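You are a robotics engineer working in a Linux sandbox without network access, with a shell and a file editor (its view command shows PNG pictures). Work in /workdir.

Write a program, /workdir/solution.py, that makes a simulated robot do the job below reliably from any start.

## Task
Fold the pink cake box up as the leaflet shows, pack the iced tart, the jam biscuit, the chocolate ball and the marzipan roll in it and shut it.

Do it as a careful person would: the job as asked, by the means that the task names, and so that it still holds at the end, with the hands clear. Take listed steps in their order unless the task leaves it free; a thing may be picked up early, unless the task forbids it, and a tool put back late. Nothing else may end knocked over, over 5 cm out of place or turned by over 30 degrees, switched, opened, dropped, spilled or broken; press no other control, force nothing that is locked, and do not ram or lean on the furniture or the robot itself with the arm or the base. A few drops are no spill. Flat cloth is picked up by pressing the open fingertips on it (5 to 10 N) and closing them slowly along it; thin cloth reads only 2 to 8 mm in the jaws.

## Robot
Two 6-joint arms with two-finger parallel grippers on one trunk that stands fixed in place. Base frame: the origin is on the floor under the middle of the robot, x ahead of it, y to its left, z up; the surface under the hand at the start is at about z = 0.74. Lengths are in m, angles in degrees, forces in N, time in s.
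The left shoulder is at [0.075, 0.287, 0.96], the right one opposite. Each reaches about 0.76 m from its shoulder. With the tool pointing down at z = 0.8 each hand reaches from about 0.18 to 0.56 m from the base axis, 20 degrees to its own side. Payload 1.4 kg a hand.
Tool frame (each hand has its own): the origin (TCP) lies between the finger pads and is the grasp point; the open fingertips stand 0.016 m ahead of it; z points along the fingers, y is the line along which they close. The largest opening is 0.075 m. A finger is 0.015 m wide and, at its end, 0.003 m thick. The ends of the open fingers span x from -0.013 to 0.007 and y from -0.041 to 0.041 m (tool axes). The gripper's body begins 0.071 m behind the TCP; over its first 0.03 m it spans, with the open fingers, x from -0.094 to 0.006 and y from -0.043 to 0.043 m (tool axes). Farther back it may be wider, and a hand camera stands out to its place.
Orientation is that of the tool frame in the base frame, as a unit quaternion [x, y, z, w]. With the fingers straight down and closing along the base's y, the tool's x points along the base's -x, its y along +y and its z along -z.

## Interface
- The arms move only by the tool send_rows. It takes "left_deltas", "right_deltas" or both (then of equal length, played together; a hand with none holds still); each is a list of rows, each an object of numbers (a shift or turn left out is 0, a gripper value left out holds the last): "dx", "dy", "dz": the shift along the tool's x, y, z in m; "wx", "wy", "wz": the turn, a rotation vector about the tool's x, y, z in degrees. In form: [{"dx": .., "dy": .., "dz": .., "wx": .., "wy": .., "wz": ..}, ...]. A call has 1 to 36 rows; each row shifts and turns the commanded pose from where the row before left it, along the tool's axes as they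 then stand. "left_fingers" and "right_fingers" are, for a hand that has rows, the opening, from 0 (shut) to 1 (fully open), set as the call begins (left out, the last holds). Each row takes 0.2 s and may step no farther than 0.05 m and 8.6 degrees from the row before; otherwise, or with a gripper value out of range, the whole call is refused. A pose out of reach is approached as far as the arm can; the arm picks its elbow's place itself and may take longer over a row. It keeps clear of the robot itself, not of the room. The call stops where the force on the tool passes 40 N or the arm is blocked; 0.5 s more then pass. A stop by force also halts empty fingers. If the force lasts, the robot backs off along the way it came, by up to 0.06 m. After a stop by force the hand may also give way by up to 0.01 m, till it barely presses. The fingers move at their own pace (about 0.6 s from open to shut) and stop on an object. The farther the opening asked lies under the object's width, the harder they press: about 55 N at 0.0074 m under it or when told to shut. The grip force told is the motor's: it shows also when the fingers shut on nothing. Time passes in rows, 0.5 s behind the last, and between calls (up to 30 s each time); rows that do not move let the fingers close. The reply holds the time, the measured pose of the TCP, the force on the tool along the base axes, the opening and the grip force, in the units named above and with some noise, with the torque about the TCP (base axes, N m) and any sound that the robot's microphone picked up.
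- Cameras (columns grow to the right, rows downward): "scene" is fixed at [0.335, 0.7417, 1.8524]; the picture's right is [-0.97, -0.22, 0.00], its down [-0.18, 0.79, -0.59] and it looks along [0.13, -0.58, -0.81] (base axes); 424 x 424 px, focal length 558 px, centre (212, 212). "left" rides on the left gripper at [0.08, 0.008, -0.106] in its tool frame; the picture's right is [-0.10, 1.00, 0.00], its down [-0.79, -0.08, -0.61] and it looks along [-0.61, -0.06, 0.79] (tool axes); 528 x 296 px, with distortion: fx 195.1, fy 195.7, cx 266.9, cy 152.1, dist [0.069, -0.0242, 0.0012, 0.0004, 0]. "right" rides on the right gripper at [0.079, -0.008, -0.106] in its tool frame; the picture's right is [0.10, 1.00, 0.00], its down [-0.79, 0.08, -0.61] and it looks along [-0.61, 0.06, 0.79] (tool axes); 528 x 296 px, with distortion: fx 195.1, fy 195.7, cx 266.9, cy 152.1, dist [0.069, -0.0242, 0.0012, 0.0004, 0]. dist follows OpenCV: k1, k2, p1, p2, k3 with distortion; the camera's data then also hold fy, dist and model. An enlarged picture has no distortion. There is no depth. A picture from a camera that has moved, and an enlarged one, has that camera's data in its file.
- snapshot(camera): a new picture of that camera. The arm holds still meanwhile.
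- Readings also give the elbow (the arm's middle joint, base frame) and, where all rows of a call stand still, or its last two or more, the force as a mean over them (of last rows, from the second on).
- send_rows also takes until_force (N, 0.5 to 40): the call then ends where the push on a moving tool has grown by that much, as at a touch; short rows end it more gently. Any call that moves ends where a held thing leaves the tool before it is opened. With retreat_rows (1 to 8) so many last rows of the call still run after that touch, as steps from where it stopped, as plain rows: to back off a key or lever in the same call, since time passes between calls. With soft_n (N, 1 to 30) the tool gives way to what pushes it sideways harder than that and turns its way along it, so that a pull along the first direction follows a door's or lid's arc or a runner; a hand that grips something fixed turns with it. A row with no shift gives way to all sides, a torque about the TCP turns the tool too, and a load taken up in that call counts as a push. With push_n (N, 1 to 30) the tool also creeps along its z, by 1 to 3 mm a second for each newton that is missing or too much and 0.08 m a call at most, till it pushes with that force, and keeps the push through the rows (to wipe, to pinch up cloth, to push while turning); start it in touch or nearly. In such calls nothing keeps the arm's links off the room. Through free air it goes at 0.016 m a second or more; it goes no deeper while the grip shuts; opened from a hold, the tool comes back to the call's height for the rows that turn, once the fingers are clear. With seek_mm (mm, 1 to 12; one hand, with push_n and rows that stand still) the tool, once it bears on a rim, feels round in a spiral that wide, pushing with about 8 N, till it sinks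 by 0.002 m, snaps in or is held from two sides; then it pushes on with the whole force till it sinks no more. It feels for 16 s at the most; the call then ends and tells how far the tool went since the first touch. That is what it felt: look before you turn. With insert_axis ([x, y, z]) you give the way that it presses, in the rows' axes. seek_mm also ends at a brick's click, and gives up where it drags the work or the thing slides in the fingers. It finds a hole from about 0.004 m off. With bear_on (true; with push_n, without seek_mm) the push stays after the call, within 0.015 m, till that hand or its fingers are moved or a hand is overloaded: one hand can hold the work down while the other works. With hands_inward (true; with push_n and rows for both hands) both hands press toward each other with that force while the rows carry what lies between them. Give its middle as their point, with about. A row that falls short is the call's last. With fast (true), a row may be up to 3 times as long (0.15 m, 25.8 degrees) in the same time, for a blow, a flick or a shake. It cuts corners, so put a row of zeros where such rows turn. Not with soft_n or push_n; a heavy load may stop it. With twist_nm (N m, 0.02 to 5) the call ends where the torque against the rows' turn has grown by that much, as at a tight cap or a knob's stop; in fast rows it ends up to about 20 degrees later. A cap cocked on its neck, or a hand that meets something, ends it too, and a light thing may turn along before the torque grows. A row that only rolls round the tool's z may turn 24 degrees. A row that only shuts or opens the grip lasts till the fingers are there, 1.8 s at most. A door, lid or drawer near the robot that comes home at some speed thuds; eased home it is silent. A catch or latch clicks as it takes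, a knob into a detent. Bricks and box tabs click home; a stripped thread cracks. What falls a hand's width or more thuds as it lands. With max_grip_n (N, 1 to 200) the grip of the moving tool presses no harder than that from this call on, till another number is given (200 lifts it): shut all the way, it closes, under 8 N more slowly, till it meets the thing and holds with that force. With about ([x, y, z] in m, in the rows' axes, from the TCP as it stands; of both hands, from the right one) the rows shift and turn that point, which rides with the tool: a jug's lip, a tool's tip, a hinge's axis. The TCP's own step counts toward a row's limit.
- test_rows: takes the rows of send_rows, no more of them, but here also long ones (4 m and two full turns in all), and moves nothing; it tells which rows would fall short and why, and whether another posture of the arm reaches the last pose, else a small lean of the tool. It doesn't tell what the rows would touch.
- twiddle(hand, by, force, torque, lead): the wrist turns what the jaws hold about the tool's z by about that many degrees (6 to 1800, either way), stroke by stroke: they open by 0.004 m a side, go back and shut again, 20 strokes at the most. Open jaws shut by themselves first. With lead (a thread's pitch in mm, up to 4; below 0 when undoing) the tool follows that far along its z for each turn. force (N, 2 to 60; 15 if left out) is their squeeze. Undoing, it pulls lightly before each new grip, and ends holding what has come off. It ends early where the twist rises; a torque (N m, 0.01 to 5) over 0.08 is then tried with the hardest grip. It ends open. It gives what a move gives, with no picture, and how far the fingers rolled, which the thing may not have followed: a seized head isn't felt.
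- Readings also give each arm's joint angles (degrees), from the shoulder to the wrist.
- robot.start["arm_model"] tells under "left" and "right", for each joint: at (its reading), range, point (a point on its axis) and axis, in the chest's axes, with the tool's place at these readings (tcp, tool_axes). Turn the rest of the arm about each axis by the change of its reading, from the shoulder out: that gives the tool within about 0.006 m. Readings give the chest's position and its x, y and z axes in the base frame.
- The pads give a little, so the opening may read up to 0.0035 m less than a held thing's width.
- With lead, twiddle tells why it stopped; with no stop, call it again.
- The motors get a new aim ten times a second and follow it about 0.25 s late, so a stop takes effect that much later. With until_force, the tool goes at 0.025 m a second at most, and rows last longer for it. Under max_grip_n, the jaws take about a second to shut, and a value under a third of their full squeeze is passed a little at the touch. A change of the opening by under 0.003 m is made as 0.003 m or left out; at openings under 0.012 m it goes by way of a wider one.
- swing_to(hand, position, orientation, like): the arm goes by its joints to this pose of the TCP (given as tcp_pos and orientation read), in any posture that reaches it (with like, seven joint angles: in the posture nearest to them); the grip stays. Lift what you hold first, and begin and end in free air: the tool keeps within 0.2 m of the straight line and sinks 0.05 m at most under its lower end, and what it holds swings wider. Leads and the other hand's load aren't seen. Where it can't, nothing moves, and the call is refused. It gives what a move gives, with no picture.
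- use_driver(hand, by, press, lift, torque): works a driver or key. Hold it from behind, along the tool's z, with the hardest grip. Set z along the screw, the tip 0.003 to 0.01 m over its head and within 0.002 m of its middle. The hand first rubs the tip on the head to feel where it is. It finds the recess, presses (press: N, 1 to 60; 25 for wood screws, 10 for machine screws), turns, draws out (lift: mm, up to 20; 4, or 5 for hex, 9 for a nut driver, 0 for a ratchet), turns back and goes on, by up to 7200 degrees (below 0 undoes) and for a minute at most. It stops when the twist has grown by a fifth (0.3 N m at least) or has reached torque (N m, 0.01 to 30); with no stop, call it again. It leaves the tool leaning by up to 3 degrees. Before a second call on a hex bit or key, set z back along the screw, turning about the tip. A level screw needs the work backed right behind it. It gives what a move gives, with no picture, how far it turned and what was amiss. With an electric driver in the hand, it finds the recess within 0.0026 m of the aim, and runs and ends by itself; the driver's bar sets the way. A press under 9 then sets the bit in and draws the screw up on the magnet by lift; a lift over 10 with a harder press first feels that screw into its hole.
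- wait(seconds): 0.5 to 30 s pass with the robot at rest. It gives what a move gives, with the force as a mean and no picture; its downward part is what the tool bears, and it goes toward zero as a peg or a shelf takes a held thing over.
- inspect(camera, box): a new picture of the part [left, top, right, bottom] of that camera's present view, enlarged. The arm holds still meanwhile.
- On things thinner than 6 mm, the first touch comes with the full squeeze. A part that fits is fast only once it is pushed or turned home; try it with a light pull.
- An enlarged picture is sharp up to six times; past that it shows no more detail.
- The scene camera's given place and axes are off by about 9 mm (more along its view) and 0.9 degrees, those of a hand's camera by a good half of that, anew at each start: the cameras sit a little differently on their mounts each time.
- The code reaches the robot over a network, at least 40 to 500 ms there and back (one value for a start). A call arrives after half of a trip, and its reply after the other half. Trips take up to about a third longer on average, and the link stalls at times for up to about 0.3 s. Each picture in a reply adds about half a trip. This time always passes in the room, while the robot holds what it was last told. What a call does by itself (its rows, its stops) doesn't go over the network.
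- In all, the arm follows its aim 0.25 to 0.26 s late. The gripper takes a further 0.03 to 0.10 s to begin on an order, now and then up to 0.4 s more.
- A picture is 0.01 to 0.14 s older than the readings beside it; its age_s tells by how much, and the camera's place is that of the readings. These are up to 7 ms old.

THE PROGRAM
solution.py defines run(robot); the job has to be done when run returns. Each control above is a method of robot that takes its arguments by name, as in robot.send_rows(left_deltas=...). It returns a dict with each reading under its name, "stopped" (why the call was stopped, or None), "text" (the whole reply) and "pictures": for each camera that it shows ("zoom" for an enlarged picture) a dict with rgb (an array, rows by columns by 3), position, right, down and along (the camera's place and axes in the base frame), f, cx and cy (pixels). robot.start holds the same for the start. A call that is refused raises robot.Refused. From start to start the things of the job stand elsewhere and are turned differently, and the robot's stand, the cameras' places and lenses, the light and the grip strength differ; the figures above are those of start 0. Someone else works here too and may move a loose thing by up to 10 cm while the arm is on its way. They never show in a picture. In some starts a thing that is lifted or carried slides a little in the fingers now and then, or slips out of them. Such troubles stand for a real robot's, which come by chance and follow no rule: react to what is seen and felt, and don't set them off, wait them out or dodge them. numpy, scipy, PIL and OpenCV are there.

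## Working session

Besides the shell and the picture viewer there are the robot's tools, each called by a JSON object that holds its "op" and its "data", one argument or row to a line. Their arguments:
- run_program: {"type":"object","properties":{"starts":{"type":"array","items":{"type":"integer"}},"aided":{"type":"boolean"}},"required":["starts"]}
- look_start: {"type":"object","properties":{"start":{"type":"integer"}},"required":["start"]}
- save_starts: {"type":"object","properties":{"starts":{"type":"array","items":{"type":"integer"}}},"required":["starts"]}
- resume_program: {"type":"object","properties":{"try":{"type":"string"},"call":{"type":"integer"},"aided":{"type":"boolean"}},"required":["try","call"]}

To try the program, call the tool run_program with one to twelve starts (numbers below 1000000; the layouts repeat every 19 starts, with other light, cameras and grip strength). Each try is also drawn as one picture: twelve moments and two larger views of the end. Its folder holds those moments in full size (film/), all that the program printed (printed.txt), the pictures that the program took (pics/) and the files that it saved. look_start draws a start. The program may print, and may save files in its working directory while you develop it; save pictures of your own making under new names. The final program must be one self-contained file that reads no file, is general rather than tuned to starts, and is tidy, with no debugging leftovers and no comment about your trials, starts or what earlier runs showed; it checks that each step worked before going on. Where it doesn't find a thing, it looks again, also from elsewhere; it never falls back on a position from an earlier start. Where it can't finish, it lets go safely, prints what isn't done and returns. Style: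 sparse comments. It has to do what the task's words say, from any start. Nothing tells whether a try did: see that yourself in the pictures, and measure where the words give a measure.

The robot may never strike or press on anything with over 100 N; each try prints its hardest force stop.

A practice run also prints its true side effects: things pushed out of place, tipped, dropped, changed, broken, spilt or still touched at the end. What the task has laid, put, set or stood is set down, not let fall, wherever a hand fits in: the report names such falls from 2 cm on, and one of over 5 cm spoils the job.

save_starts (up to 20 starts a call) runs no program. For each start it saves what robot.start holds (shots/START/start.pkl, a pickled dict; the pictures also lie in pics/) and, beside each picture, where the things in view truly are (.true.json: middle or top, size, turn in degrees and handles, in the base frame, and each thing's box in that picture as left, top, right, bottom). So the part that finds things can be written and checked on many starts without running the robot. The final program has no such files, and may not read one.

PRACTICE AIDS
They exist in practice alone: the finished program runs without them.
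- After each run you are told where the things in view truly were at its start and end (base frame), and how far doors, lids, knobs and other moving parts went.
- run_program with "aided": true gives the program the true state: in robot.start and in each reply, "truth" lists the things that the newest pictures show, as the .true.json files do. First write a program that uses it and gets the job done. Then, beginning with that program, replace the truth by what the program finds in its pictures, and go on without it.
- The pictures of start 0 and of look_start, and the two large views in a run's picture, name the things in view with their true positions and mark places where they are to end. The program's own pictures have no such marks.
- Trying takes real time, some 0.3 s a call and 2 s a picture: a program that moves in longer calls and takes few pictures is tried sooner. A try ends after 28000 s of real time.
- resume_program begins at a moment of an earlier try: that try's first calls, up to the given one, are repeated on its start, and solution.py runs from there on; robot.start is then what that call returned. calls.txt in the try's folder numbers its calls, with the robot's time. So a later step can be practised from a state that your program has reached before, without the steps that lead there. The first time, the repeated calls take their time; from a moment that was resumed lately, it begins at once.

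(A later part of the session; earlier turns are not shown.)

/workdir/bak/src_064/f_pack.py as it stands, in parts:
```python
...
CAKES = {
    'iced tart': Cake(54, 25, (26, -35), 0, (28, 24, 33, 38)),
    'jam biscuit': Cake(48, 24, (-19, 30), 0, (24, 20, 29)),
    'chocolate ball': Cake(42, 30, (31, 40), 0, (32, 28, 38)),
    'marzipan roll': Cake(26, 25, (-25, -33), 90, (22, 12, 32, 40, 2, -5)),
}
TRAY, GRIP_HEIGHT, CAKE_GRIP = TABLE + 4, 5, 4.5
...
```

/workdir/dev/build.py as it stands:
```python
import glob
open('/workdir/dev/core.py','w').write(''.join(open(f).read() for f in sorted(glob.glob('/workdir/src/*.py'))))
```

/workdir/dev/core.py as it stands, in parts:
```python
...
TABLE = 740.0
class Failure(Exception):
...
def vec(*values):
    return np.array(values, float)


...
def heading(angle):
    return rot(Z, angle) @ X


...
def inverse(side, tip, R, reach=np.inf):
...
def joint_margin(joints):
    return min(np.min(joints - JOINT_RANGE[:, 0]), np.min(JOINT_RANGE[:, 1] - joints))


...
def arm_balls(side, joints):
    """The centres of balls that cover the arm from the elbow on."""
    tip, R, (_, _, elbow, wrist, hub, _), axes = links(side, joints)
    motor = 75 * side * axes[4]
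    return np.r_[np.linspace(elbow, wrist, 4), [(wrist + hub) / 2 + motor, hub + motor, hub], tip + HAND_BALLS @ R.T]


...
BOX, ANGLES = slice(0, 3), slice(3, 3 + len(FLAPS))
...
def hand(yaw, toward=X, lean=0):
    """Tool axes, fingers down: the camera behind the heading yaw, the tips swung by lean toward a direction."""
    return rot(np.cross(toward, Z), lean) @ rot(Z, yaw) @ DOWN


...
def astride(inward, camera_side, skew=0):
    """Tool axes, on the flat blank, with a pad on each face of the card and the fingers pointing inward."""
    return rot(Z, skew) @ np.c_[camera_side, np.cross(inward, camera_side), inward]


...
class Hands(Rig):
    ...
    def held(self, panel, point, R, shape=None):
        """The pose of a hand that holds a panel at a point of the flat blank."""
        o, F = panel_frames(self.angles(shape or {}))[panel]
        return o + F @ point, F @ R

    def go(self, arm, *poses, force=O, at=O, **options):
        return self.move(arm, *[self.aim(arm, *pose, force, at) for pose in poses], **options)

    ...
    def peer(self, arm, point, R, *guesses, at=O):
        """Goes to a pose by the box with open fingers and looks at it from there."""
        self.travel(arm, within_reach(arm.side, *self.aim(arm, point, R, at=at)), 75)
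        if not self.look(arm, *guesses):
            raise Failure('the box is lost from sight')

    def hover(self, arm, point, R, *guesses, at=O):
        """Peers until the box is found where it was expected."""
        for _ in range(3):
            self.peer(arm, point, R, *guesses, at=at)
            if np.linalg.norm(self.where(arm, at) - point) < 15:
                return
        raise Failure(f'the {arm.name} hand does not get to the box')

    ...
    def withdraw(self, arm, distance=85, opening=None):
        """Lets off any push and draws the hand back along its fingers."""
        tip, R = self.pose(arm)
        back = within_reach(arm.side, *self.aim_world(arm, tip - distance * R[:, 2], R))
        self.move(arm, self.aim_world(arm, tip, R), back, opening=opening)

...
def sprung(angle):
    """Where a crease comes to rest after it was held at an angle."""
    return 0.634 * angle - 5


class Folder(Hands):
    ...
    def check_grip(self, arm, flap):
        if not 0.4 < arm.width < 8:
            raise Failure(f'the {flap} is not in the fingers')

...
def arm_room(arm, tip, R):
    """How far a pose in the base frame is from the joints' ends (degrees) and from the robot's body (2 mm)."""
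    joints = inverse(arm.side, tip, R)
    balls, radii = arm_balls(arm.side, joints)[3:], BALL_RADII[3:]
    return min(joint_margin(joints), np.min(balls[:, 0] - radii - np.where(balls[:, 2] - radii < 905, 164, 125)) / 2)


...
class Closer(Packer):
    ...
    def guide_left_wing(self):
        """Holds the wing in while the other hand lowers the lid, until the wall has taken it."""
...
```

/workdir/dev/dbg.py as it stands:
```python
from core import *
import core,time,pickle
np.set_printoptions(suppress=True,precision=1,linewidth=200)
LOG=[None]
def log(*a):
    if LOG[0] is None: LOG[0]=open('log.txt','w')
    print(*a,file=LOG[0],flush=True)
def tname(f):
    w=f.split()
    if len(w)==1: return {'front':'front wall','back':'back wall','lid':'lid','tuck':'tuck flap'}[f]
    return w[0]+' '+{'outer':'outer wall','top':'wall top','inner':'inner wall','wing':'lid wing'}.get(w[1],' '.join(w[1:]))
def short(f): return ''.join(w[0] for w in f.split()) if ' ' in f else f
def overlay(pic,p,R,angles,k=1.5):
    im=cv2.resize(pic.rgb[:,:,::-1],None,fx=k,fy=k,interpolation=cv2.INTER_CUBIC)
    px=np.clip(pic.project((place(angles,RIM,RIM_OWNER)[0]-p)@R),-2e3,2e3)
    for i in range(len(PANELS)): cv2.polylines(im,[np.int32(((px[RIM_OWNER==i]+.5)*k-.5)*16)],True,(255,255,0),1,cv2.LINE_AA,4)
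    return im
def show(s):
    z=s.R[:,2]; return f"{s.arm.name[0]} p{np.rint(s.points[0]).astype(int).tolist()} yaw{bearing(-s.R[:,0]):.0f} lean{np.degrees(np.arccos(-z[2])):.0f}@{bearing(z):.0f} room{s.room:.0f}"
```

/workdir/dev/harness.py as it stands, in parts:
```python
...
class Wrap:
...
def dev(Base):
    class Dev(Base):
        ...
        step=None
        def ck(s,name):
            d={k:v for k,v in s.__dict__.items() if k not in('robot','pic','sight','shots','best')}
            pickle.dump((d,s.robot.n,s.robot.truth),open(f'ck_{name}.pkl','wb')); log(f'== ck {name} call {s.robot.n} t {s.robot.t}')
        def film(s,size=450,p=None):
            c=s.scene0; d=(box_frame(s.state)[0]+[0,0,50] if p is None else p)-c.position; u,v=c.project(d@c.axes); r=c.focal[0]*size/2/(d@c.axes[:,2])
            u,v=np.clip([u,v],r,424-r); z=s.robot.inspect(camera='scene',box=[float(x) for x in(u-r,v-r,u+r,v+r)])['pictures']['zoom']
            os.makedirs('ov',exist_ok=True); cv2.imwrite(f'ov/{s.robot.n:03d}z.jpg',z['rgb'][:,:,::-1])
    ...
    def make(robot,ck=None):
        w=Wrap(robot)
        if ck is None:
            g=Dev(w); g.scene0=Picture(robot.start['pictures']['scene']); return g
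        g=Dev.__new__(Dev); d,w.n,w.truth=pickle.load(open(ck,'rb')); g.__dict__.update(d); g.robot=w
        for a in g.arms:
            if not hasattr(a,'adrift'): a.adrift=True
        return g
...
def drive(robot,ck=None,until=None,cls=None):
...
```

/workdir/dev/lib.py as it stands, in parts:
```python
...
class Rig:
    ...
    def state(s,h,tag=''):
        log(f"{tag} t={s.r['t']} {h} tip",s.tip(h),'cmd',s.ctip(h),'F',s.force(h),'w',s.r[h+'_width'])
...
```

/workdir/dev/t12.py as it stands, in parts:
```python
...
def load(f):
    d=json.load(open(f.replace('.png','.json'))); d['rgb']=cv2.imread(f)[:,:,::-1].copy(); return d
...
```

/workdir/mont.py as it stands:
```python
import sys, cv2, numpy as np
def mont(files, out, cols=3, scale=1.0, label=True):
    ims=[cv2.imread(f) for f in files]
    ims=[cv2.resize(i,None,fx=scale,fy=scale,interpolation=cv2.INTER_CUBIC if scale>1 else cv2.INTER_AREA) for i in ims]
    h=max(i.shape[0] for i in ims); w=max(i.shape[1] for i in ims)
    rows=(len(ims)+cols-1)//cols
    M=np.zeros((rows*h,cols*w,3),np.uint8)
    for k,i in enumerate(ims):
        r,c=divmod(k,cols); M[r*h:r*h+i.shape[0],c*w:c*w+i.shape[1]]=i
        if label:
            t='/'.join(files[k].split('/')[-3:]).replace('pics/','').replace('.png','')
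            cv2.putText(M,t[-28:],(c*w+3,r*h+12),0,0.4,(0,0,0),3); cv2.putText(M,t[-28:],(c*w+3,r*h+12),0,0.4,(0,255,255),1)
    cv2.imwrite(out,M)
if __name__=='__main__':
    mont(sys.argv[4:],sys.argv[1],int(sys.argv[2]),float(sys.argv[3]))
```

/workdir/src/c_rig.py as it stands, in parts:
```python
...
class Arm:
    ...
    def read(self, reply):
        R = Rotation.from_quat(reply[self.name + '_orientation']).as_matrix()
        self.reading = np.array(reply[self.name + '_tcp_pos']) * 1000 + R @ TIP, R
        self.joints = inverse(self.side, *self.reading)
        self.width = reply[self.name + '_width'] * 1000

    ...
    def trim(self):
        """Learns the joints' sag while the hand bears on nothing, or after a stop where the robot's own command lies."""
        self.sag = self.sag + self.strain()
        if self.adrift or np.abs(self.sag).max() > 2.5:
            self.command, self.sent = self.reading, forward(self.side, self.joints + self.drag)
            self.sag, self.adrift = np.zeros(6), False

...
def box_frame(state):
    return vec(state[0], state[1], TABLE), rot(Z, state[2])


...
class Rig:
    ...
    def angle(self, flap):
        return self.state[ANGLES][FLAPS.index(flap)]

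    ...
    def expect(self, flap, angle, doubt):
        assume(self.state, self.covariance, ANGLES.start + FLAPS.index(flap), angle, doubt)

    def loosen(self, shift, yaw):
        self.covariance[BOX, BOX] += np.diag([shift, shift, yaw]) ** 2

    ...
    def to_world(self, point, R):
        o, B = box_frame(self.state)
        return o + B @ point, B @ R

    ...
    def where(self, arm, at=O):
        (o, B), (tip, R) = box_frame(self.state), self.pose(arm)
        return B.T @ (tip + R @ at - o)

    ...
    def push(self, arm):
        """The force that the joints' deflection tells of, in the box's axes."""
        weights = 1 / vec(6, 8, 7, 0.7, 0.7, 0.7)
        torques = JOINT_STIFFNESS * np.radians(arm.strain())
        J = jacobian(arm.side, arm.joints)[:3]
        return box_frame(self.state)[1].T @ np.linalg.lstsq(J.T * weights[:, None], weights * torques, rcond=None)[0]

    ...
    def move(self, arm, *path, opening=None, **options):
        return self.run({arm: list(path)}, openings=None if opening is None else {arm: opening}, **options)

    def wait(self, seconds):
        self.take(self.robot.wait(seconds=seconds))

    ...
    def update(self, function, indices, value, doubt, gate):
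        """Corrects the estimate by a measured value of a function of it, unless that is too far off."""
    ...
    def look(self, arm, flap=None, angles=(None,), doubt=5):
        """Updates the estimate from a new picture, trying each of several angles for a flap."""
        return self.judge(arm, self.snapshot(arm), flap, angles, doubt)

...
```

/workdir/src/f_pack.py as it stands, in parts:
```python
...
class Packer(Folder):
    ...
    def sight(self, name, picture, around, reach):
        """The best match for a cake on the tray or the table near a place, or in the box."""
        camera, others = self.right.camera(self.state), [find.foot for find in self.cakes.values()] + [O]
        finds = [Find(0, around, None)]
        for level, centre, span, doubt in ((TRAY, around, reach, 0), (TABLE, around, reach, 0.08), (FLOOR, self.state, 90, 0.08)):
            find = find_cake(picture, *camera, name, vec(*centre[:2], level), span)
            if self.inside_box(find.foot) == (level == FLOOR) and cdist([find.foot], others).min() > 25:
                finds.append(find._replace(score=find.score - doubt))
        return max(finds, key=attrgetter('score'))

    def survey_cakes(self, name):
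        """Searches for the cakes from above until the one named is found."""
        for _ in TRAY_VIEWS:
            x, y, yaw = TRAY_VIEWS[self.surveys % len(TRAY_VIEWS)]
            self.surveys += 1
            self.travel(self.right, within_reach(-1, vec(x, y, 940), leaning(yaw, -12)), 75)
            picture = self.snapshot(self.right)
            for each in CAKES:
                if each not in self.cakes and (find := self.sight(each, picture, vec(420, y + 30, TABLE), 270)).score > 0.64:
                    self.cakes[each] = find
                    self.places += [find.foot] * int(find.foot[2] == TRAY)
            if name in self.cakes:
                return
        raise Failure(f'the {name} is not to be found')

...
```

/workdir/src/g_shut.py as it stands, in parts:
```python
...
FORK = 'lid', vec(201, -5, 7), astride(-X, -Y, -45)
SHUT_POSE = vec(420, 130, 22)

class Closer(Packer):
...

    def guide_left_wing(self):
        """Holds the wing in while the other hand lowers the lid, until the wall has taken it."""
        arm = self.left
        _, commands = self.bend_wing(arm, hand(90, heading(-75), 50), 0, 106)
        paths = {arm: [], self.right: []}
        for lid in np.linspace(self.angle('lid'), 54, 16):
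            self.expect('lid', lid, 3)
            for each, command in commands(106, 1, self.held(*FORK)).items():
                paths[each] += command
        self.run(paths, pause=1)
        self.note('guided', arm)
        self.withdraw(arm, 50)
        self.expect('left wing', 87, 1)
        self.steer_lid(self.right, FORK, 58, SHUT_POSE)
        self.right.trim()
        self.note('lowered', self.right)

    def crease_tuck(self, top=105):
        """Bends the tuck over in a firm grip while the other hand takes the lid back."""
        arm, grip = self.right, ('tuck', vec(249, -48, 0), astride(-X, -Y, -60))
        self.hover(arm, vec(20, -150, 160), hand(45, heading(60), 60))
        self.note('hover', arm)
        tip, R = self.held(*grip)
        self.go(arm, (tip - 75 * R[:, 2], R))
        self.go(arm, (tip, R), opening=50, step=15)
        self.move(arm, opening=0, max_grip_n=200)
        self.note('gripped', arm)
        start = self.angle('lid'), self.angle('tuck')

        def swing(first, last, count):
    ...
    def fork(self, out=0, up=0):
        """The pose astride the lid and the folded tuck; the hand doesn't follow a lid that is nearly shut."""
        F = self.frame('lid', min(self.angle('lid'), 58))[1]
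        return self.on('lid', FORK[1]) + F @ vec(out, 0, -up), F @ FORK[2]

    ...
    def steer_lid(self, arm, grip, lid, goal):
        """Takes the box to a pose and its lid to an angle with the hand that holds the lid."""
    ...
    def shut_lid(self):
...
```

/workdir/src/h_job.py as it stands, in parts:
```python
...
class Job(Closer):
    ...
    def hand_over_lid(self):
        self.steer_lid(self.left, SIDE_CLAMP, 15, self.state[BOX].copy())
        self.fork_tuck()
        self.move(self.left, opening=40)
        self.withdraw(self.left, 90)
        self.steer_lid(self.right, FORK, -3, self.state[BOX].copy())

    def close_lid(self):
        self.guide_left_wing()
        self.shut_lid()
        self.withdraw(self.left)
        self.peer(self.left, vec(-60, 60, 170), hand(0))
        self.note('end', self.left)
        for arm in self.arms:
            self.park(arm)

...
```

View /workdir/m.png

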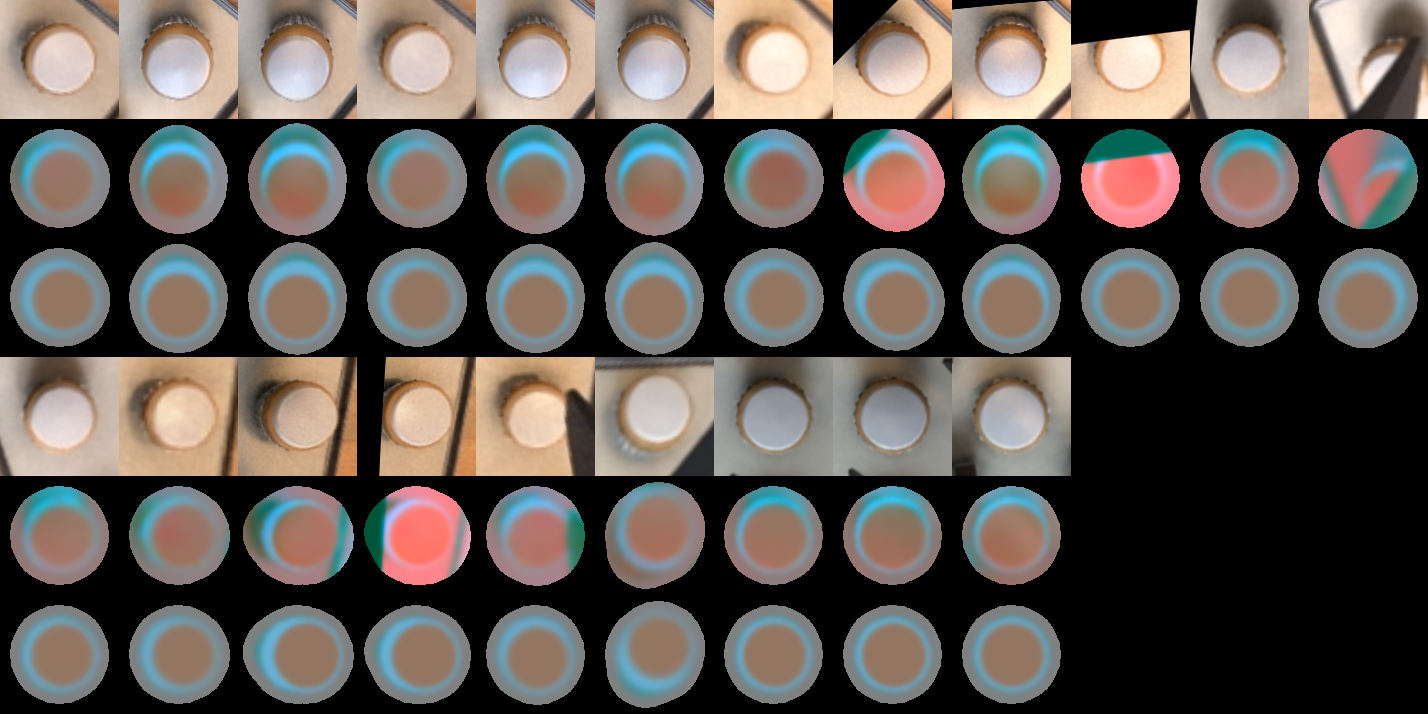

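```bash
cd /workdir; python3 - <<'EOF'
p='src/f_pack.py'; s=open(p).read()
s=s.replace('''            for each in CAKES:
                if each not in self.cakes and (find := self.sight(each, picture, vec(420, y + 30, TABLE), 270)).score > 0.64:
                    self.cakes[each] = find
                    self.places += [find.foot] * int(find.foot[2] == TRAY)
''','''            for (sure, near), each in product(((0.66, np.inf), (0.53, 190)), CAKES):
                if each not in self.cakes:
                    find = self.sight(each, picture, vec(420, y + 30, TABLE), 270)
                    if find.score > sure and cdist([find.foot], self.places + [O]).min() < near:
                        self.cakes[each] = find
                        self.places += [find.foot] * int(find.foot[2] == TRAY)
''')
s=s.replace("cdist([find.foot], others).min() > 25","cdist([find.foot], others).min() > 36")
open(p,'w').write(s)
EOF
python3 dev/build.py; cat > solution.py <<'EOF'
import sys; sys.path.insert(0,'/workdir/dev')
from harness import *
class J(Job):
    def close_lid(s):
        s.expect('left wing',10,8)
        note=s.note
        def n(tag,arm=None,at=O):
            note(tag,arm,at)
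            if tag.startswith('goal'): s.film(260,box_frame(s.state)[0]+[30,70,100]); log('     holder',s.where(s.right),s.push(s.right))
        s.note=n
        s.guide_left_wing()
@guard
def run(robot): drive(robot,'/workdir/runs/078_start9/ck_hand_over_lid.pkl',cls=J)
EOF
sed -i 's/^        def ck(s,name):/        def ck(s,name):\n            s.__dict__.pop("note",None)/' dev/harness.py; sed -i "s/a.adrift=True/a.adrift=False/" dev/harness.py
```

```text
(no output)
```

{"op": "resume_program", "data": {
  "try": "078_start9",
  "call": 549,
  "aided": true
}}

```text
start 9: the program ran to its end; ended at 1100 s after 21 calls; force stops 1, the hardest at 40 N; side effects: cakebox lid is still touched; cakebox flap is still touched; picture: runs/081_start9/film.png
truly, at the start (base frame, m): pink cake box middle [0.344, 0.248, 0.741], turned -80.0 degrees; iced tart middle [0.216, -0.127, 0.756], turned 2.0 degrees; pink cake box inside top [0.348, 0.248, 0.742], turned -80.0 degrees; jam biscuit middle [0.312, -0.123, 0.756], turned 2.0 degrees; chocolate ball middle [0.221, -0.247, 0.759], turned 2.0 degrees; marzipan roll middle [0.317, -0.243, 0.756], turned 8.0 degrees; cake sheet middle [0.266, -0.185, 0.744], turned 2.0 degrees; pink cake box right front ear middle [0.281, 0.121, 0.741], turned to -0.0 degrees (shut 90.0, open 0.0); pink cake box right outer wall middle [0.363, 0.132, 0.741], turned to -0.0 degrees (shut 90.0, open 0.0); pink cake box right wall top middle [0.368, 0.104, 0.741], turned to 0.0 degrees (shut 90.0, open 0.0); pink cake box right inner wall middle [0.373, 0.077, 0.741], turned to 0.0 degrees (shut 90.0, open 0.0); pink cake box front wall middle [0.261, 0.234, 0.741], turned to 0.0 degrees (shut 90.0, open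 0.0); pink cake box right back ear middle [0.445, 0.149, 0.741], turned to 0.0 degrees (shut 90.0, open 0.0); pink cake box back wall middle [0.427, 0.262, 0.741], turned to -0.0 degrees (shut 90.0, open 0.0); pink cake box left front ear middle [0.243, 0.346, 0.741], turned to -0.0 degrees (shut 90.0, open 0.0); pink cake box left outer wall middle [0.324, 0.363, 0.741], turned to -0.0 degrees (shut 90.0, open 0.0)
truly, at the end (base frame, m): pink cake box middle [0.42, 0.125, 0.741], turned -66.0 degrees; jam biscuit middle [0.39, 0.139, 0.754], turned -32.0 degrees; chocolate ball middle [0.43, 0.181, 0.757], turned -42.0 degrees; marzipan roll middle [0.411, 0.079, 0.754], turned 22.0 degrees; pink cake box tuck flap middle [0.397, 0.115, 0.84], turned to 154.2 degrees (shut 90.0, open 0.0); pink cake box lid middle [0.43, 0.129, 0.827], turned to 52.5 degrees (shut 90.0, open 0.0); pink cake box left lid wing middle [0.385, 0.221, 0.826], turned to 6.9 degrees (shut 90.0, open 0.0); pink cake box right lid wing middle [0.451, 0.048, 0.813], turned to 87.6 degrees (shut 90.0, open 0.0); pink cake box front wall middle [0.366, 0.101, 0.767], turned to 89.6 degrees (shut 90.0, open 0.0); pink cake box right wall top middle [0.456, 0.044, 0.793], turned to 89.2 degrees (shut 90.0, open 0.0); pink cake box left wall top middle [0.384, 0.206, 0.793], turned to 94.4 degrees (shut 90.0, open 0.0); pink cake box right front ear middle [0.426, 0.03, 0.766], turned to 89.5 degrees (shut 90.0, open 0.0); pink cake box right inner wall middle [0.455, 0.046, 0.768], turned to 90.0 degrees (shut 90.0, open 0.0); pink cake box right outer wall middle [0.457, 0.042, 0.767], turned to 89.5 degrees (shut 90.0, open 0.0); pink cake box back wall middle [0.473, 0.148, 0.767], turned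 to 91.4 degrees (shut 90.0, open 0.0); pink cake box left front ear middle [0.354, 0.192, 0.766], turned to 89.5 degrees (shut 90.0, open 0.0)
truly, parts that move: pink cake box right front ear turns from 90 (shut) to 0 (open) degrees: -0 at the start, -6.8 to 140.9 on the way, 89.5 at the end; pink cake box right outer wall turns from 90 (shut) to 0 (open) degrees: -0 at the start, -0.2 to 90.4 on the way, 89.5 at the end; pink cake box right wall top turns from 90 (shut) to 0 (open) degrees: 0 at the start, -0.4 to 102.4 on the way, 89.2 at the end; pink cake box right inner wall turns from 90 (shut) to 0 (open) degrees: 0 at the start, -0.3 to 107.3 on the way, 90 at the end; pink cake box front wall turns from 90 (shut) to 0 (open) degrees: 0 at the start, 0 to 144 on the way, 89.6 at the end; pink cake box right back ear turns from 90 (shut) to 0 (open) degrees: 0 at the start, 0 to 147.3 on the way, 89.5 at the end; pink cake box back wall turns from 90 (shut) to 0 (open) degrees: -0 at the start, -0.2 to 136.5 on the way, 91.4 at the end; pink cake box left front ear turns from 90 (shut) to 0 (open) degrees: -0 at the start, -6.8 to 142.5 on the way, 89.5 at the end
```

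```bash
cd /workdir; sed -E 's/(front|[lr][fb]e|[lr][oti])=[-0-9]*\([-0-9]*\) //g' runs/081_start9/log.txt | cut -c1-190; python3 mont.py m.png 3 0.8 runs/081_start9/ov/*z.jpg; grep -c . runs/081_start9/calls.txt
```

```text
  look#551 l ok=True shift 10 n143 sp0.000 bare0.18 su4 0.0s
551 1076s hover l [ 69.5 147.9 159.3] f [-0.  0.  0.] w75 | lid=-7(-1) tuck=150(150) lw=11(14) rw=87(93) | [362 138  11]  [356 140  11]
555 1081s goal 34 lag -1 dr 0 push [0.  0.  0.5] l [ 53.8 108.4 124.1] f [-2.4  1.9  1.1] w0 | lid=-7(-1) tuck=153(150) lw=29(14) rw=87(93) | [362 136  11]  [356 140  11]
     holder [ 61.2 -19.4 132.2] [ 0.5 -0.  -1.4]
558 1084s goal 58 lag 1 dr -0 push [ 0. -0.  1.] l [ 44.3 101.7 125.7] f [-1.2 -0.5 -0.1] w0 | lid=-7(-1) tuck=156(150) lw=43(14) rw=87(93) | [360 134  13]  [356 140  11]
     holder [ 60.3 -18.7 129.4] [ 0.1 -0.8 -0.5]
561 1086s goal 81 lag 1 dr -5 push [ 0.  -0.   1.6] l [ 38.9  90.8 126.4] f [-1.8 -0.4  0.1] w0 | lid=-5(-1) tuck=157(150) lw=47(14) rw=87(93) | [361 127  17]  [356 140  11]
     holder [ 57.  -18.  128.4] [ 0.7  0.8 -0.5]
564 1089s goal 104 lag -4 dr -7 push [0.  0.4 1.8] l [ 39.3  79.  128. ] f [-1.7 -1.1 -0. ] w0 | tuck=157(150) lw=26(14) rw=87(93) | [372 119  24]  [356 140  11]
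     holder [ 55.8 -17.1 127.8] [ 0.3  0.6 -0.1]
567 1094s guided l [-5.2 73.  81.4] f [-4.1  4.1  0.2] w0 | lid=54(54) tuck=154(150) lw=6(14) rw=88(93) | [356 134  25]  [356 140  11]
570 1099s lowered r [-27.2  -5.9  89.5] f [-0. -0.  0.] w17 | lid=52(58) tuck=154(150) lw=7(87) rw=88(93) | [420 125  24]  [420 130  22]
== ck close_lid call 570 t 1099.4
570
```

View /workdir/m.png

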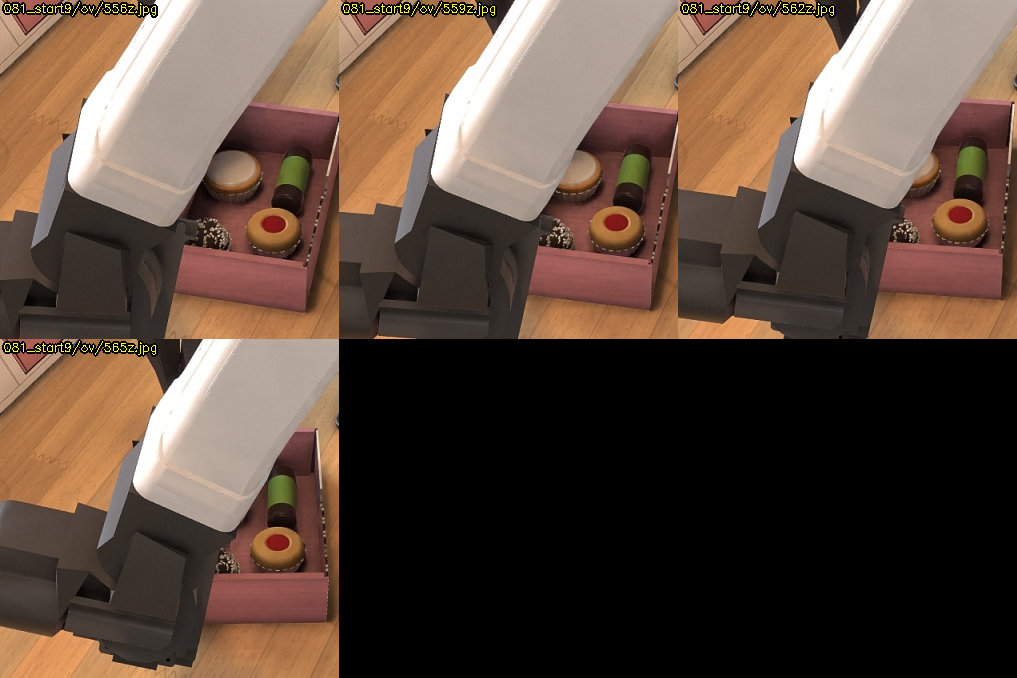

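```bash
cd /workdir/dev; cat > k1.py <<'EOF'
from harness import *
d,n,T=pickle.load(open('../runs/078_start9/ck_hand_over_lid.pkl','rb'))
g=Job.__new__(Job); g.__dict__.update(d); g.expect('lid',-3,1)
for box in ((358,140,11),(375,130,0),(390,120,0)):
  g.state[:3]=box
  R=g.to_world(*g.held(*FORK)); jr=inverse(-1,*R); br=arm_balls(-1,jr); print(box,'right',jr.round())
  for skew in(-30,-40,-50,-60):
    out=[]
    for th in(10,50,90,100):
        tip,Q=g.to_world(*g.held('left wing',vec(178,110,0),astride(-Y,-X,skew),{'left wing':th})); j=inverse(1,tip,Q); bl=arm_balls(1,j)
        gap=(cdist(bl,br)-BALL_RADII[:,None]-BALL_RADII)[:-2,:-2].min()
        out.append(f'{th}: m{joint_margin(j):.0f} room{arm_room(g.left,tip,Q):.0f} gap{gap:.0f}')
    print(' ',skew,*out,j.round())
EOF
python3 k1.py
```

```text
(358, 140, 11) right [ 42.  62.  36.  60.  50. -48.]
  -30 10: m29 room29 gap115 50: m20 room20 gap66 90: m21 room21 gap18 100: m28 room28 gap12 [ 30.  -4. 147.  -4. 129.  35.]
  -40 10: m39 room39 gap95 50: m30 room30 gap51 90: m31 room27 gap20 100: m36 room31 gap21 [ 25.  -2. 139.  10. 121.  37.]
  -50 10: m43 room43 gap76 50: m40 room40 gap39 90: m41 room41 gap31 100: m45 room45 gap34 [ 21.   2. 130.  22. 113.  36.]
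  -60 10: m39 room39 gap58 50: m51 room51 gap33 90: m51 room51 gap37 100: m54 room54 gap31 [ 17.   7. 121.  33. 105.  35.]
(375, 130, 0) right [ 40.  51.  56.  43.  54. -38.]
  -30 10: m26 room26 gap115 50: m32 room32 gap66 90: m26 room26 gap18 100: m30 room30 gap12 [ 26.   0. 145. -13. 119.  22.]
  -40 10: m32 room32 gap95 50: m42 room42 gap51 90: m36 room36 gap20 100: m40 room40 gap21 [ 23.   2. 135.   4. 113.  24.]
  -50 10: m32 room32 gap76 50: m52 room52 gap39 90: m47 room47 gap31 100: m50 room50 gap37 [ 20.   7. 125.  18. 107.  25.]
  -60 10: m30 room30 gap58 50: m55 room55 gap33 90: m59 room59 gap37 100: m56 room56 gap31 [ 17.  13. 114.  32. 102.  25.]
(390, 120, 0) right [ 38.  54.  52.  47.  53. -40.]
  -30 10: m29 room29 gap115 50: m35 room35 gap66 90: m29 room29 gap18 100: m34 room34 gap12 [ 27.   4. 141. -13. 119.  23.]
  -40 10: m33 room33 gap95 50: m45 room45 gap51 90: m40 room40 gap20 100: m44 room44 gap21 [ 24.   6. 131.   4. 113.  25.]
  -50 10: m31 room31 gap76 50: m56 room56 gap39 90: m51 room51 gap31 100: m54 room54 gap37 [ 21.  11. 121.  19. 107.  26.]
  -60 10: m29 room29 gap58 50: m54 room54 gap33 90: m58 room58 gap37 100: m55 room55 gap31 [ 18.  17. 109.  33. 102.  26.]
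```

```bash
cd /workdir; python3 - <<'EOF'
p='src/g_shut.py'; s=open(p).read()
s=s.replace('''    def guide_left_wing(self):
''','''    def crease_left_wing(self, top=92):
        """Takes the wing's first spring out in a grip; pushed instead, it would turn the box in the fork."""
        arm, A = self.left, astride(-Y, -X, -40)
        at = lambda angle, out=0: self.held('left wing', vec(175, 108, 0) - out * A[:, 2], A, {'left wing': angle})
        self.hover(arm, *at(self.angle('left wing'), 80))
        start = self.angle('left wing')
        self.go(arm, at(start, 60), opening=45)
        self.go(arm, at(start), step=15)
        self.move(arm, opening=0)
        self.note('gripped', arm)
        self.check_grip(arm, 'left wing')
        self.go(arm, *map(at, np.linspace(start, top, 8)), step=10)
        self.note('over', arm)
        self.wait(5)
        self.go(arm, at(75), at(55))
        self.move(arm, opening=25)
        self.go(arm, at(55, 60))
        self.move(arm, opening=75)
        self.expect('left wing', sprung(top), 6)
        self.loosen(4, 4)
        self.look(arm)
        self.note('rest', arm)

    def guide_left_wing(self):
''')
s=s.replace('''        self.withdraw(arm, 50)
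        self.expect('left wing', 87, 1)
        self.steer_lid(self.right, FORK, 58, SHUT_POSE)
        self.right.trim()
        self.note('lowered', self.right)
''','''        self.withdraw(arm, 50)
        self.loosen(5, 4)
        self.peer(arm, vec(-10, 150, 130), hand(90, heading(-90), 35), 'left wing', (88, 60, 25))
        self.note('checked', arm)
        return self.angle('left wing') > 76

    def lower_lid(self):
        for _ in range(3):
            if self.angle('left wing') < 40:
                self.crease_left_wing()
            if self.guide_left_wing():
                self.steer_lid(self.right, FORK, 58, SHUT_POSE)
                self.right.trim()
                self.note('lowered', self.right)
                return
            self.steer_lid(self.right, FORK, -3, LID_POSE)
        raise Failure('the left wing does not go inside the wall')
''')
s=s.replace("SHUT_POSE = vec(420, 130, 22)","LID_POSE, SHUT_POSE = vec(358, 140, 11), vec(420, 130, 22)")
open(p,'w').write(s)
p='src/h_job.py'; s=open(p).read()
s=s.replace('''        self.withdraw(self.left, 90)
        self.steer_lid(self.right, FORK, -3, self.state[BOX].copy())
''','''        self.withdraw(self.left, 90)
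        self.expect('left wing', 10, 8)
        self.steer_lid(self.right, FORK, -3, LID_POSE)
''')
s=s.replace('''        self.guide_left_wing()
        self.shut_lid()
        self.withdraw(self.left)
        self.peer(self.left, vec(-60, 60, 170), hand(0))
''','''        self.lower_lid()
        self.shut_lid()
        self.withdraw(self.left)
        self.peer(self.left, vec(-10, 150, 110), hand(90, heading(-90), 45), 'lid', (91, 75, 55))
''')
open(p,'w').write(s)
EOF
python3 dev/build.py; cat > solution.py <<'EOF'
import sys; sys.path.insert(0,'/workdir/dev')
from harness import *
class J(Job):
    def close_lid(s):
        s.expect('left wing',10,8)
        Job.close_lid(s)
@guard
def run(robot): drive(robot,'/workdir/runs/078_start9/ck_hand_over_lid.pkl',cls=J)
EOF
cat > lf.sh <<'EOF'
#!/bin/bash
# log of a run from a pattern on, without the walls' angles
sed -n "/${2:-.}/,\$p" /workdir/runs/$1/log.txt | sed -E 's/(front|[lr][fb]e|[lr][oti])=[-0-9]*\([-0-9]*\) //g' | grep -v -e '^  File' -e '^    [a-z~^]' -e Traceback | tr -s ' ' | cut -c1-${3:-170}
EOF
chmod +x lf.sh
```

```text
(no output)
```

{"op": "resume_program", "data": {
  "try": "078_start9",
  "call": 549,
  "aided": true
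}}

```text
start 9: the program ran to its end; ended at 1178 s after 57 calls; force stops 0; side effects: cakebox lid is still touched; cakebox flap is still touched; picture: runs/082_start9/film.png
truly, at the start (base frame, m): pink cake box middle [0.344, 0.248, 0.741], turned -80.0 degrees; iced tart middle [0.216, -0.127, 0.756], turned 2.0 degrees; pink cake box inside top [0.348, 0.248, 0.742], turned -80.0 degrees; jam biscuit middle [0.312, -0.123, 0.756], turned 2.0 degrees; chocolate ball middle [0.221, -0.247, 0.759], turned 2.0 degrees; marzipan roll middle [0.317, -0.243, 0.756], turned 8.0 degrees; cake sheet middle [0.266, -0.185, 0.744], turned 2.0 degrees; pink cake box right front ear middle [0.281, 0.121, 0.741], turned to -0.0 degrees (shut 90.0, open 0.0); pink cake box right outer wall middle [0.363, 0.132, 0.741], turned to -0.0 degrees (shut 90.0, open 0.0); pink cake box right wall top middle [0.368, 0.104, 0.741], turned to 0.0 degrees (shut 90.0, open 0.0); pink cake box right inner wall middle [0.373, 0.077, 0.741], turned to 0.0 degrees (shut 90.0, open 0.0); pink cake box front wall middle [0.261, 0.234, 0.741], turned to 0.0 degrees (shut 90.0, open 0.0); pink cake box right back ear middle [0.445, 0.149, 0.741], turned to 0.0 degrees (shut 90.0, open 0.0); pink cake box back wall middle [0.427, 0.262, 0.741], turned to -0.0 degrees (shut 90.0, open 0.0); pink cake box left front ear middle [0.243, 0.346, 0.741], turned to -0.0 degrees (shut 90.0, open 0.0); pink cake box left outer wall middle [0.324, 0.363, 0.741], turned to -0.0 degrees (shut 90.0, open 0.0)
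truly, at the end (base frame, m): pink cake box middle [0.368, 0.144, 0.741], turned -81.0 degrees; iced tart middle [0.399, 0.114, 0.754], turned -77.0 degrees; pink cake box inside top [0.372, 0.145, 0.742], turned -81.0 degrees; jam biscuit middle [0.341, 0.165, 0.754], turned -47.0 degrees; marzipan roll middle [0.348, 0.101, 0.754], turned 9.0 degrees; pink cake box tuck flap middle [0.411, 0.151, 0.887], turned to 151.6 degrees (shut 90.0, open 0.0); pink cake box lid middle [0.423, 0.153, 0.85], turned to 1.8 degrees (shut 90.0, open 0.0); pink cake box right lid wing middle [0.417, 0.068, 0.852], turned to 86.9 degrees (shut 90.0, open 0.0); pink cake box left lid wing middle [0.392, 0.241, 0.852], turned to 61.4 degrees (shut 90.0, open 0.0); pink cake box left wall top middle [0.354, 0.232, 0.793], turned to 94.3 degrees (shut 90.0, open 0.0); pink cake box back wall middle [0.425, 0.153, 0.767], turned to 90.2 degrees (shut 90.0, open 0.0); pink cake box right wall top middle [0.381, 0.057, 0.793], turned to 89.2 degrees (shut 90.0, open 0.0); pink cake box left outer wall middle [0.353, 0.234, 0.767], turned to 89.5 degrees (shut 90.0, open 0.0); pink cake box right inner wall middle [0.381, 0.06, 0.768], turned to 90.0 degrees (shut 90.0, open 0.0); pink cake box right outer wall middle [0.382, 0.054, 0.767], turned to 89.5 degrees (shut 90.0, open 0.0); pink cake box front wall middle [0.31, 0.135, 0.767], turned to 89.7 degrees (shut 90.0, open 0.0)
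truly, parts that move: pink cake box right front ear turns from 90 (shut) to 0 (open) degrees: -0 at the start, -0 to 89.5 on the way, 89.5 at the end; pink cake box right outer wall turns from 90 (shut) to 0 (open) degrees: -0 at the start, -0 to 89.5 on the way, 89.5 at the end; pink cake box right wall top turns from 90 (shut) to 0 (open) degrees: 0 at the start, 0 to 89.3 on the way, 89.2 at the end; pink cake box right inner wall turns from 90 (shut) to 0 (open) degrees: 0 at the start, 0 to 90 on the way, 90 at the end; pink cake box front wall turns from 90 (shut) to 0 (open) degrees: 0 at the start, 0 to 89.7 on the way, 89.7 at the end; pink cake box right back ear turns from 90 (shut) to 0 (open) degrees: 0 at the start, 0 to 89.5 on the way, 89.5 at the end; pink cake box back wall turns from 90 (shut) to 0 (open) degrees: -0 at the start, -0 to 91 on the way, 90.2 at the end; pink cake box left front ear turns from 90 (shut) to 0 (open) degrees: -0 at the start, -0 to -0 on the way, -0 at the end
FAILED in close_lid
```

```bash
cd /workdir; ./lf.sh 082_start9
```

```text
 look#551 l ok=True shift 14 n240 sp0.000 bare0.16 su10 0.1s
555 1085s gripped l [ 58.5 103.8 119.6] f [-0.6 0.9 0.3] w1 | lid=-5(-3) tuck=149(150) lw=20(17) rw=87(93) | [364 139 10] [357 143 11]
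557 1089s over l [ 38.7 80.5 121. ] f [ 0.1 0.1 -1.3] w1 | lid=-4(-3) tuck=149(150) lw=92(17) rw=87(93) | [366 138 11] tilt1 [357 143 11]
563 1102s rest l [ 15.5 121.9 167.6] f [-0. 0. 0.] w75 | lid=-3(-3) tuck=149(150) lw=53(51) | [368 140 11] [358 141 13]
565 1108s hover l [ 27.3 154.3 152.1] f [-0. -0. -0.] w75 | lid=-3(-3) tuck=148(150) lw=53(52) | [368 140 11] [361 139 12]
569 1113s goal 75 lag -2 dr -2 push [0. 0. 0.5] l [ 36.6 93.2 127.6] f [-0.8 0.2 -0. ] w0 | lid=-3(-3) tuck=150(150) lw=74(52) | [368 140 11] [361 139 12]
571 1115s goal 99 lag -5 dr -1 push [0. 0.1 0.8] l [ 33. 80.8 127.6] f [-1.3 0. -0.3] w0 | lid=-3(-3) tuck=150(150) lw=98(52) | [368 140 11] [361 139 12]
573 1120s guided l [-12.2 78.1 68.8] f [-2.6 1.9 1.5] w0 | lid=54(54) tuck=151(150) lw=104(52) | [371 138 10] [361 139 12]
 look#576 l ok=True shift 5 n163 sp0.000 bare0.01 su2 0.1s lw=88(61)
576 1125s checked l [-14.7 152.7 129.9] f [-0. -0. -0.] w75 | lid=54(54) tuck=151(150) lw=88(61) | [371 139 10] [363 137 10]
579 1132s hover l [ 23.4 147.1 162.5] f [ 0. -0. -0.] w75 | lid=3(4) tuck=149(150) lw=60(61) | [372 146 10] [365 145 11]
583 1137s goal 85 lag -1 dr -4 push [0. 0. 0.5] l [ 26.7 88.3 123.4] f [-1.2 0.5 -0.1] w0 | lid=4(4) tuck=152(150) lw=84(61) | [372 146 10] [365 145 11]
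585 1139s goal 106 lag -1 dr -2 push [0. 0.3 0.6] l [ 24.5 78.1 122. ] f [-0.6 -0.9 -0.4] w0 | lid=5(4) tuck=152(150) lw=104(61) | [372 145 10] [365 145 11]
587 1144s guided l [-13.3 77.3 68.2] f [-1.7 1.9 1.2] w0 | lid=54(54) tuck=152(150) lw=104(61) | [374 142 9] [365 145 11]
 look#590 l ok=True shift 4 n182 sp0.000 bare0.01 su2 0.1s lw=88(61)
590 1149s checked l [-12.3 152.7 128.9] f [-0. -0. 0.] w74 | lid=54(54) tuck=152(150) lw=88(61) | [373 143 9] [365 142 10]
 look#593 l ok=True shift 12 n234 sp0.000 bare0.17 su6 0.1s
593 1156s hover l [ 19.1 146.5 161.2] f [ 0. -0. -0.] w74 | lid=4(4) tuck=150(150) lw=61(61) | [373 146 10] [366 147 10]
597 1161s goal 85 lag 1 dr -6 push [0. 0. 0.5] l [ 26.8 88.5 124.1] f [-0.9 0.1 -0.1] w0 | lid=7(4) tuck=153(150) lw=80(61) | [373 146 10] [366 147 10]
599 1163s goal 106 lag -2 dr -2 push [0. 0.5 0.7] l [ 22.7 76.8 122.9] f [-1.2 -0.1 -0.2] w0 | lid=6(4) tuck=153(150) lw=104(61) | [373 146 9] [366 147 10]
601 1168s guided l [-14.6 76.3 68.6] f [-2.1 2.5 1.2] w0 | lid=53(54) tuck=154(150) lw=105(61) | [372 143 8] [366 147 10]
 look#604 l ok=True shift 3 n182 sp0.000 bare0.01 su2 0.2s lw=88(60)
604 1173s checked l [ -8.8 153.2 130.2] f [ 0. -0. -0.] w74 | lid=53(54) tuck=154(150) lw=88(60) | [372 144 9] [364 144 9]
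 ~~~~~~~~~~~~~~~^^
 Job.close_lid(s)
core.Failure: the left wing does not go inside the wall
```

```bash
cd /workdir; sed -n 1,150p src/b_vision.py; cat dev/rp.py; python3 mont.py m.png 2 1 runs/082_start9/ov/576.jpg runs/082_start9/ov/565.jpg
```

```text
# ---------------------------------------------------------------- pictures

class Picture:
    def __init__(self, data):
        self.rgb = np.asarray(data['rgb'])
        self.position = np.array(data['position']) * 1000
        self.axes = Rotation.from_matrix(np.c_[data['right'], data['down'], data['along']]).as_matrix()
        self.focal = vec(data['f'], data.get('fy', data['f']))
        self.centre = vec(data['cx'], data['cy']) - 0.5
        self.distortion = np.array(data.get('dist', [0] * 5), float)
        self.smooth = cv2.GaussianBlur(self.rgb.astype(np.float32), (0, 0), 0.7)
        logs = np.log(self.smooth + 8)
        self.pinkness = 0.6 * logs[..., 0] + logs[..., 2] - 1.6 * logs[..., 1]
        self.brightness = self.smooth.max(2)
        self.dark = self.brightness < 0.45 * np.percentile(self.brightness, 75)
        reddish = (logs[..., 0] > logs[..., 1] + 0.15) & (self.brightness > 45)
        candidates = self.pinkness[reddish & (self.pinkness > 0.12) & (self.brightness > 90)]
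        self.pinkness -= np.median(candidates) if len(candidates) > 500 else 0.25
        self.pink = cv2.morphologyEx(np.uint8(reddish & (self.pinkness > -0.11)), cv2.MORPH_OPEN, np.ones((3, 3))) > 0
        self.hidden = np.zeros(self.pink.shape, np.uint8)
        self.hide([], 0)

    def project(self, points):
        """Pixels of points given in the camera's axes."""
        xy = points[..., :2] / np.maximum(points[..., 2:], 2)
        r2 = np.minimum(np.sum(xy * xy, -1, keepdims=True), 3)
        k1, k2, p1, p2, _ = self.distortion
        xy = xy * (1 + k1 * r2 + k2 * r2 * r2 + 2 * (xy @ [p2, p1])[..., None] * (r2 < 3)) + r2 * [p2, p1]
        return self.centre + self.focal * xy

    def hide(self, hulls, margin):
        """Marks where parts of the robot, given by points in the camera's axes, may cover things."""
        for hull in hulls:
            if hull[:, 2].max() > 20:
                outline = cv2.convexHull(np.int32(np.clip(self.project(hull), -1e4, 1e4)))
                cv2.fillConvexPoly(self.hidden, outline, 1)
                cv2.polylines(self.hidden, [outline], True, 1, 2 * margin)
        self.pink &= ~(self.dark & (self.hidden > 0))
        self.evidence = np.where(self.pink, 1, np.where(self.dark, 0, -1)).astype(np.int8)

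    def rays(self, pixels):
        K = np.array([[self.focal[0], 0, self.centre[0]], [0, self.focal[1], self.centre[1]], [0, 0, 1]])
        xy = cv2.undistortPoints(np.asarray(pixels, float).reshape(-1, 1, 2), K, self.distortion).reshape(-1, 2)
        return np.c_[xy, np.ones(len(xy))]

    def holds(self, pixels, border=0):
        return np.all((pixels >= border) & (pixels <= np.array(self.rgb.shape[1::-1]) - 1 - border), -1)

    def lookup(self, image, pixels):
        """The image's value at each pixel, 0 outside of it."""
        inside = self.holds(pixels)
        u, v = np.moveaxis(np.rint(pixels * inside[..., None]).astype(int), -1, 0)
        return image[v, u] * inside

    def silhouette(self, position, axes, angles):
        pixels = self.project((place(angles, RIM, RIM_OWNER)[0] - position) @ axes)
        pixels = np.int32(np.clip(pixels, -2e4, 2e4) * 8)
        mask = np.zeros(self.rgb.shape[:2], np.uint8)
        for i in range(len(PANELS)):
            cv2.fillPoly(mask, [pixels[RIM_OWNER == i]], 1, shift=3)
        return mask

    def agreement(self, position, axes, angles):
        return int(np.sum(self.evidence * self.silhouette(position, axes, angles)))

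    def match_outline(self, position, axes, angles, span):
        """The rim points on the box's silhouette, with the pixel and normal of the pink edge nearest to each."""
        points, frames = place(angles, RIM + RIM_STEP / 2, RIM_OWNER)
        facing = np.sign(np.sum(frames[:, :, 2] * (position - points), 1))[:, None]
        points = points + facing * frames[:, :, 2] * CARD / 2
        pixels = self.project((points - position) @ axes)
        ahead = points + 0.2 * np.einsum('nij,nj->ni', frames, RIM_STEP)
        normals = (self.project((ahead - position) @ axes) - pixels)[:, ::-1] * [-1, 1]
        normals /= np.linalg.norm(normals, axis=1, keepdims=True) + 1e-9
        mask = self.silhouette(position, axes, angles).astype(int)
        side = self.lookup(mask, pixels - 3.5 * normals) - self.lookup(mask, pixels + 3.5 * normals)
        use = np.flatnonzero((side != 0) & self.holds(pixels, 5) & ((points - position) @ axes[:, 2] > 40))
        pixels, normals = pixels[use], normals[use] * side[use, None]
        offsets = np.arange(-span - 3, span + 3.1, 0.5)
        where = np.moveaxis(pixels[:, None] + offsets[:, None] * normals[:, None], -1, 0)[::-1]
        pinkness = map_coordinates(self.pinkness, where, order=1, mode='nearest')
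        brightness = map_coordinates(self.brightness, where, order=1, mode='nearest')
        slope = -2 * gaussian_filter1d(pinkness, 2, order=1, axis=1)
        hidden = map_coordinates(self.hidden, where, order=0, mode='nearest') > 0
        lit = np.roll(brightness, -6, 1) > 0.6 * np.roll(brightness, 6, 1)
        beyond = self.lookup(self.pink, np.moveaxis(where[::-1], 0, -1) + 7 * normals[:, None])
        usable = (lit | ~hidden) & (np.roll(pinkness, 6, 1) > -0.13) & (beyond == 0)
        usable[:, :6] = usable[:, -6:] = False
        best = np.argmax(slope * usable * np.exp(-0.35 * (offsets / span) ** 2), 1).clip(1, len(offsets) - 2)
        rows = np.arange(len(use))
        a, b, c = (slope[rows, best + k] for k in (-1, 0, 1))
        shift = offsets[best] + np.clip(0.25 * (a - c) / np.minimum(a - 2 * b + c, -1e-9), -0.5, 0.5)
        found = (b > 0.035) & usable[rows, best]
        local = (RIM + RIM_STEP / 2 + facing * Z * CARD / 2)[use][found]
        return local, RIM_OWNER[use][found], (pixels + shift[:, None] * normals)[found], normals[found]

    def fingertips(self, expected):
        """The pixels where the flanks of the two open fingers meet, or None against a busy background."""
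        grey = cv2.GaussianBlur(self.rgb.astype(np.float32).max(2), (0, 0), 0.5)
        tips = []
        for u0, v0 in np.rint(expected).astype(int):
            patch = grey[v0 - 22:v0 + 45, u0 - 35:u0 + 36]
            finger, ground = np.percentile(patch[-12:], 10), np.median(patch[:15])
            labels = cv2.connectedComponents(np.uint8(patch < finger + 0.45 * (ground - finger)))[1]
            if not labels[-1].any():
                return None
            blob = labels == np.bincount(labels[-1][labels[-1] > 0]).argmax()
            top = np.flatnonzero(blob.any(1))[0]
            if not 2 <= top <= 42:
                return None
            rows, flanks = np.arange(top + 4, top + 20), []
            for row in rows:
                columns = np.flatnonzero(blob[row])
                if columns[0] < 5 or columns[-1] > 65:
                    return None
                for column, way in ((columns[0], -1), (columns[-1], 1)):
                    profile = patch[row, column + way * np.arange(-2, 5)]
                    low, high = min(profile[:3].min(), patch[row, columns].min() + 15), profile[-2:].mean()
                    below = np.flatnonzero(profile[:-1] < (low + high) / 2)
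                    if len(below) == 0 or high - low < 25:
                        return None
                    k = below[-1]
                    part = ((low + high) / 2 - profile[k]) / max(profile[k + 1] - profile[k], 1e-3)
                    flanks.append(column + way * (k - 2 + part))
            flanks = np.reshape(flanks, (-1, 2))
            slopes, starts = np.polyfit(rows, flanks, 1)
            if np.std(rows[:, None] * slopes + starts - flanks, 0).max() > 0.5:
                return None
            row = (7 - (starts[1] - starts[0])) / (slopes[1] - slopes[0])
            tips.append((u0 - 35 + np.mean(slopes * row + starts), v0 - 22 + row))
        return np.array(tips)


def fit_box(picture, position, axes, angles, covariance, spans):
    """Corrects the camera's pose in the box's frame and the flaps' angles, whose joint covariance is given.
    Returns the correction, its covariance and how many rim points agree with it."""
    prior = np.linalg.inv(covariance)
    change, information, inliers = np.zeros(len(prior)), prior, 0
    for span in spans:
        p, R, a = position + change[:3], turn(change[3:6]) @ axes, angles + change[6:]
        local, owners, pixels, normals = picture.match_outline(p, R, a, span)
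        if len(local) < 12:
            return change, np.linalg.inv(information), 0

        def misfit(d):
            points = place(angles + d[6:], local, owners)[0] - position - d[:3]
            return np.sum((picture.project(points @ turn(d[3:6]) @ axes) - pixels) * normals, 1)

        error = misfit(change)
        J = np.array([(misfit(change + 0.01 * e) - error) / 0.01 for e in np.eye(len(prior))]).T
from harness import *
import sys
def replay(path,Base=Job):
    b,name,pic,a,T=pickle.load(open(path,'rb'))
    g=Base.__new__(Base); g.__dict__.update(b); g.stopped=None; arm=g.left if name=='left' else g.right
    pic=g.mask_hands(arm,Picture(pic)); ok=g.judge(arm,pic,*a); return g,arm,pic,T,ok
if __name__=='__main__':
    ims=[]
    for p in sys.argv[1:]:
        g,arm,pic,T,ok=replay(p); b=g.best; print(p,ok,b[:5])
        im=overlay(pic,*g.view(arm,b.state),b.state[ANGLES]); m=pic.rgb[:,:,::-1].copy()//2; m[pic.pink]=(255,0,255)
        sil=pic.silhouette(*g.view(arm,b.state),b.state[ANGLES])>0; m[pic.pink&~sil]=(0,255,255)
        m[(pic.hidden>0)&~pic.pink,1]+=60; ims.append(np.hstack([cv2.resize(im,(660,370)),cv2.resize(m,(660,370))]))
    cv2.imwrite('/workdir/m.png',np.vstack(ims))
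```

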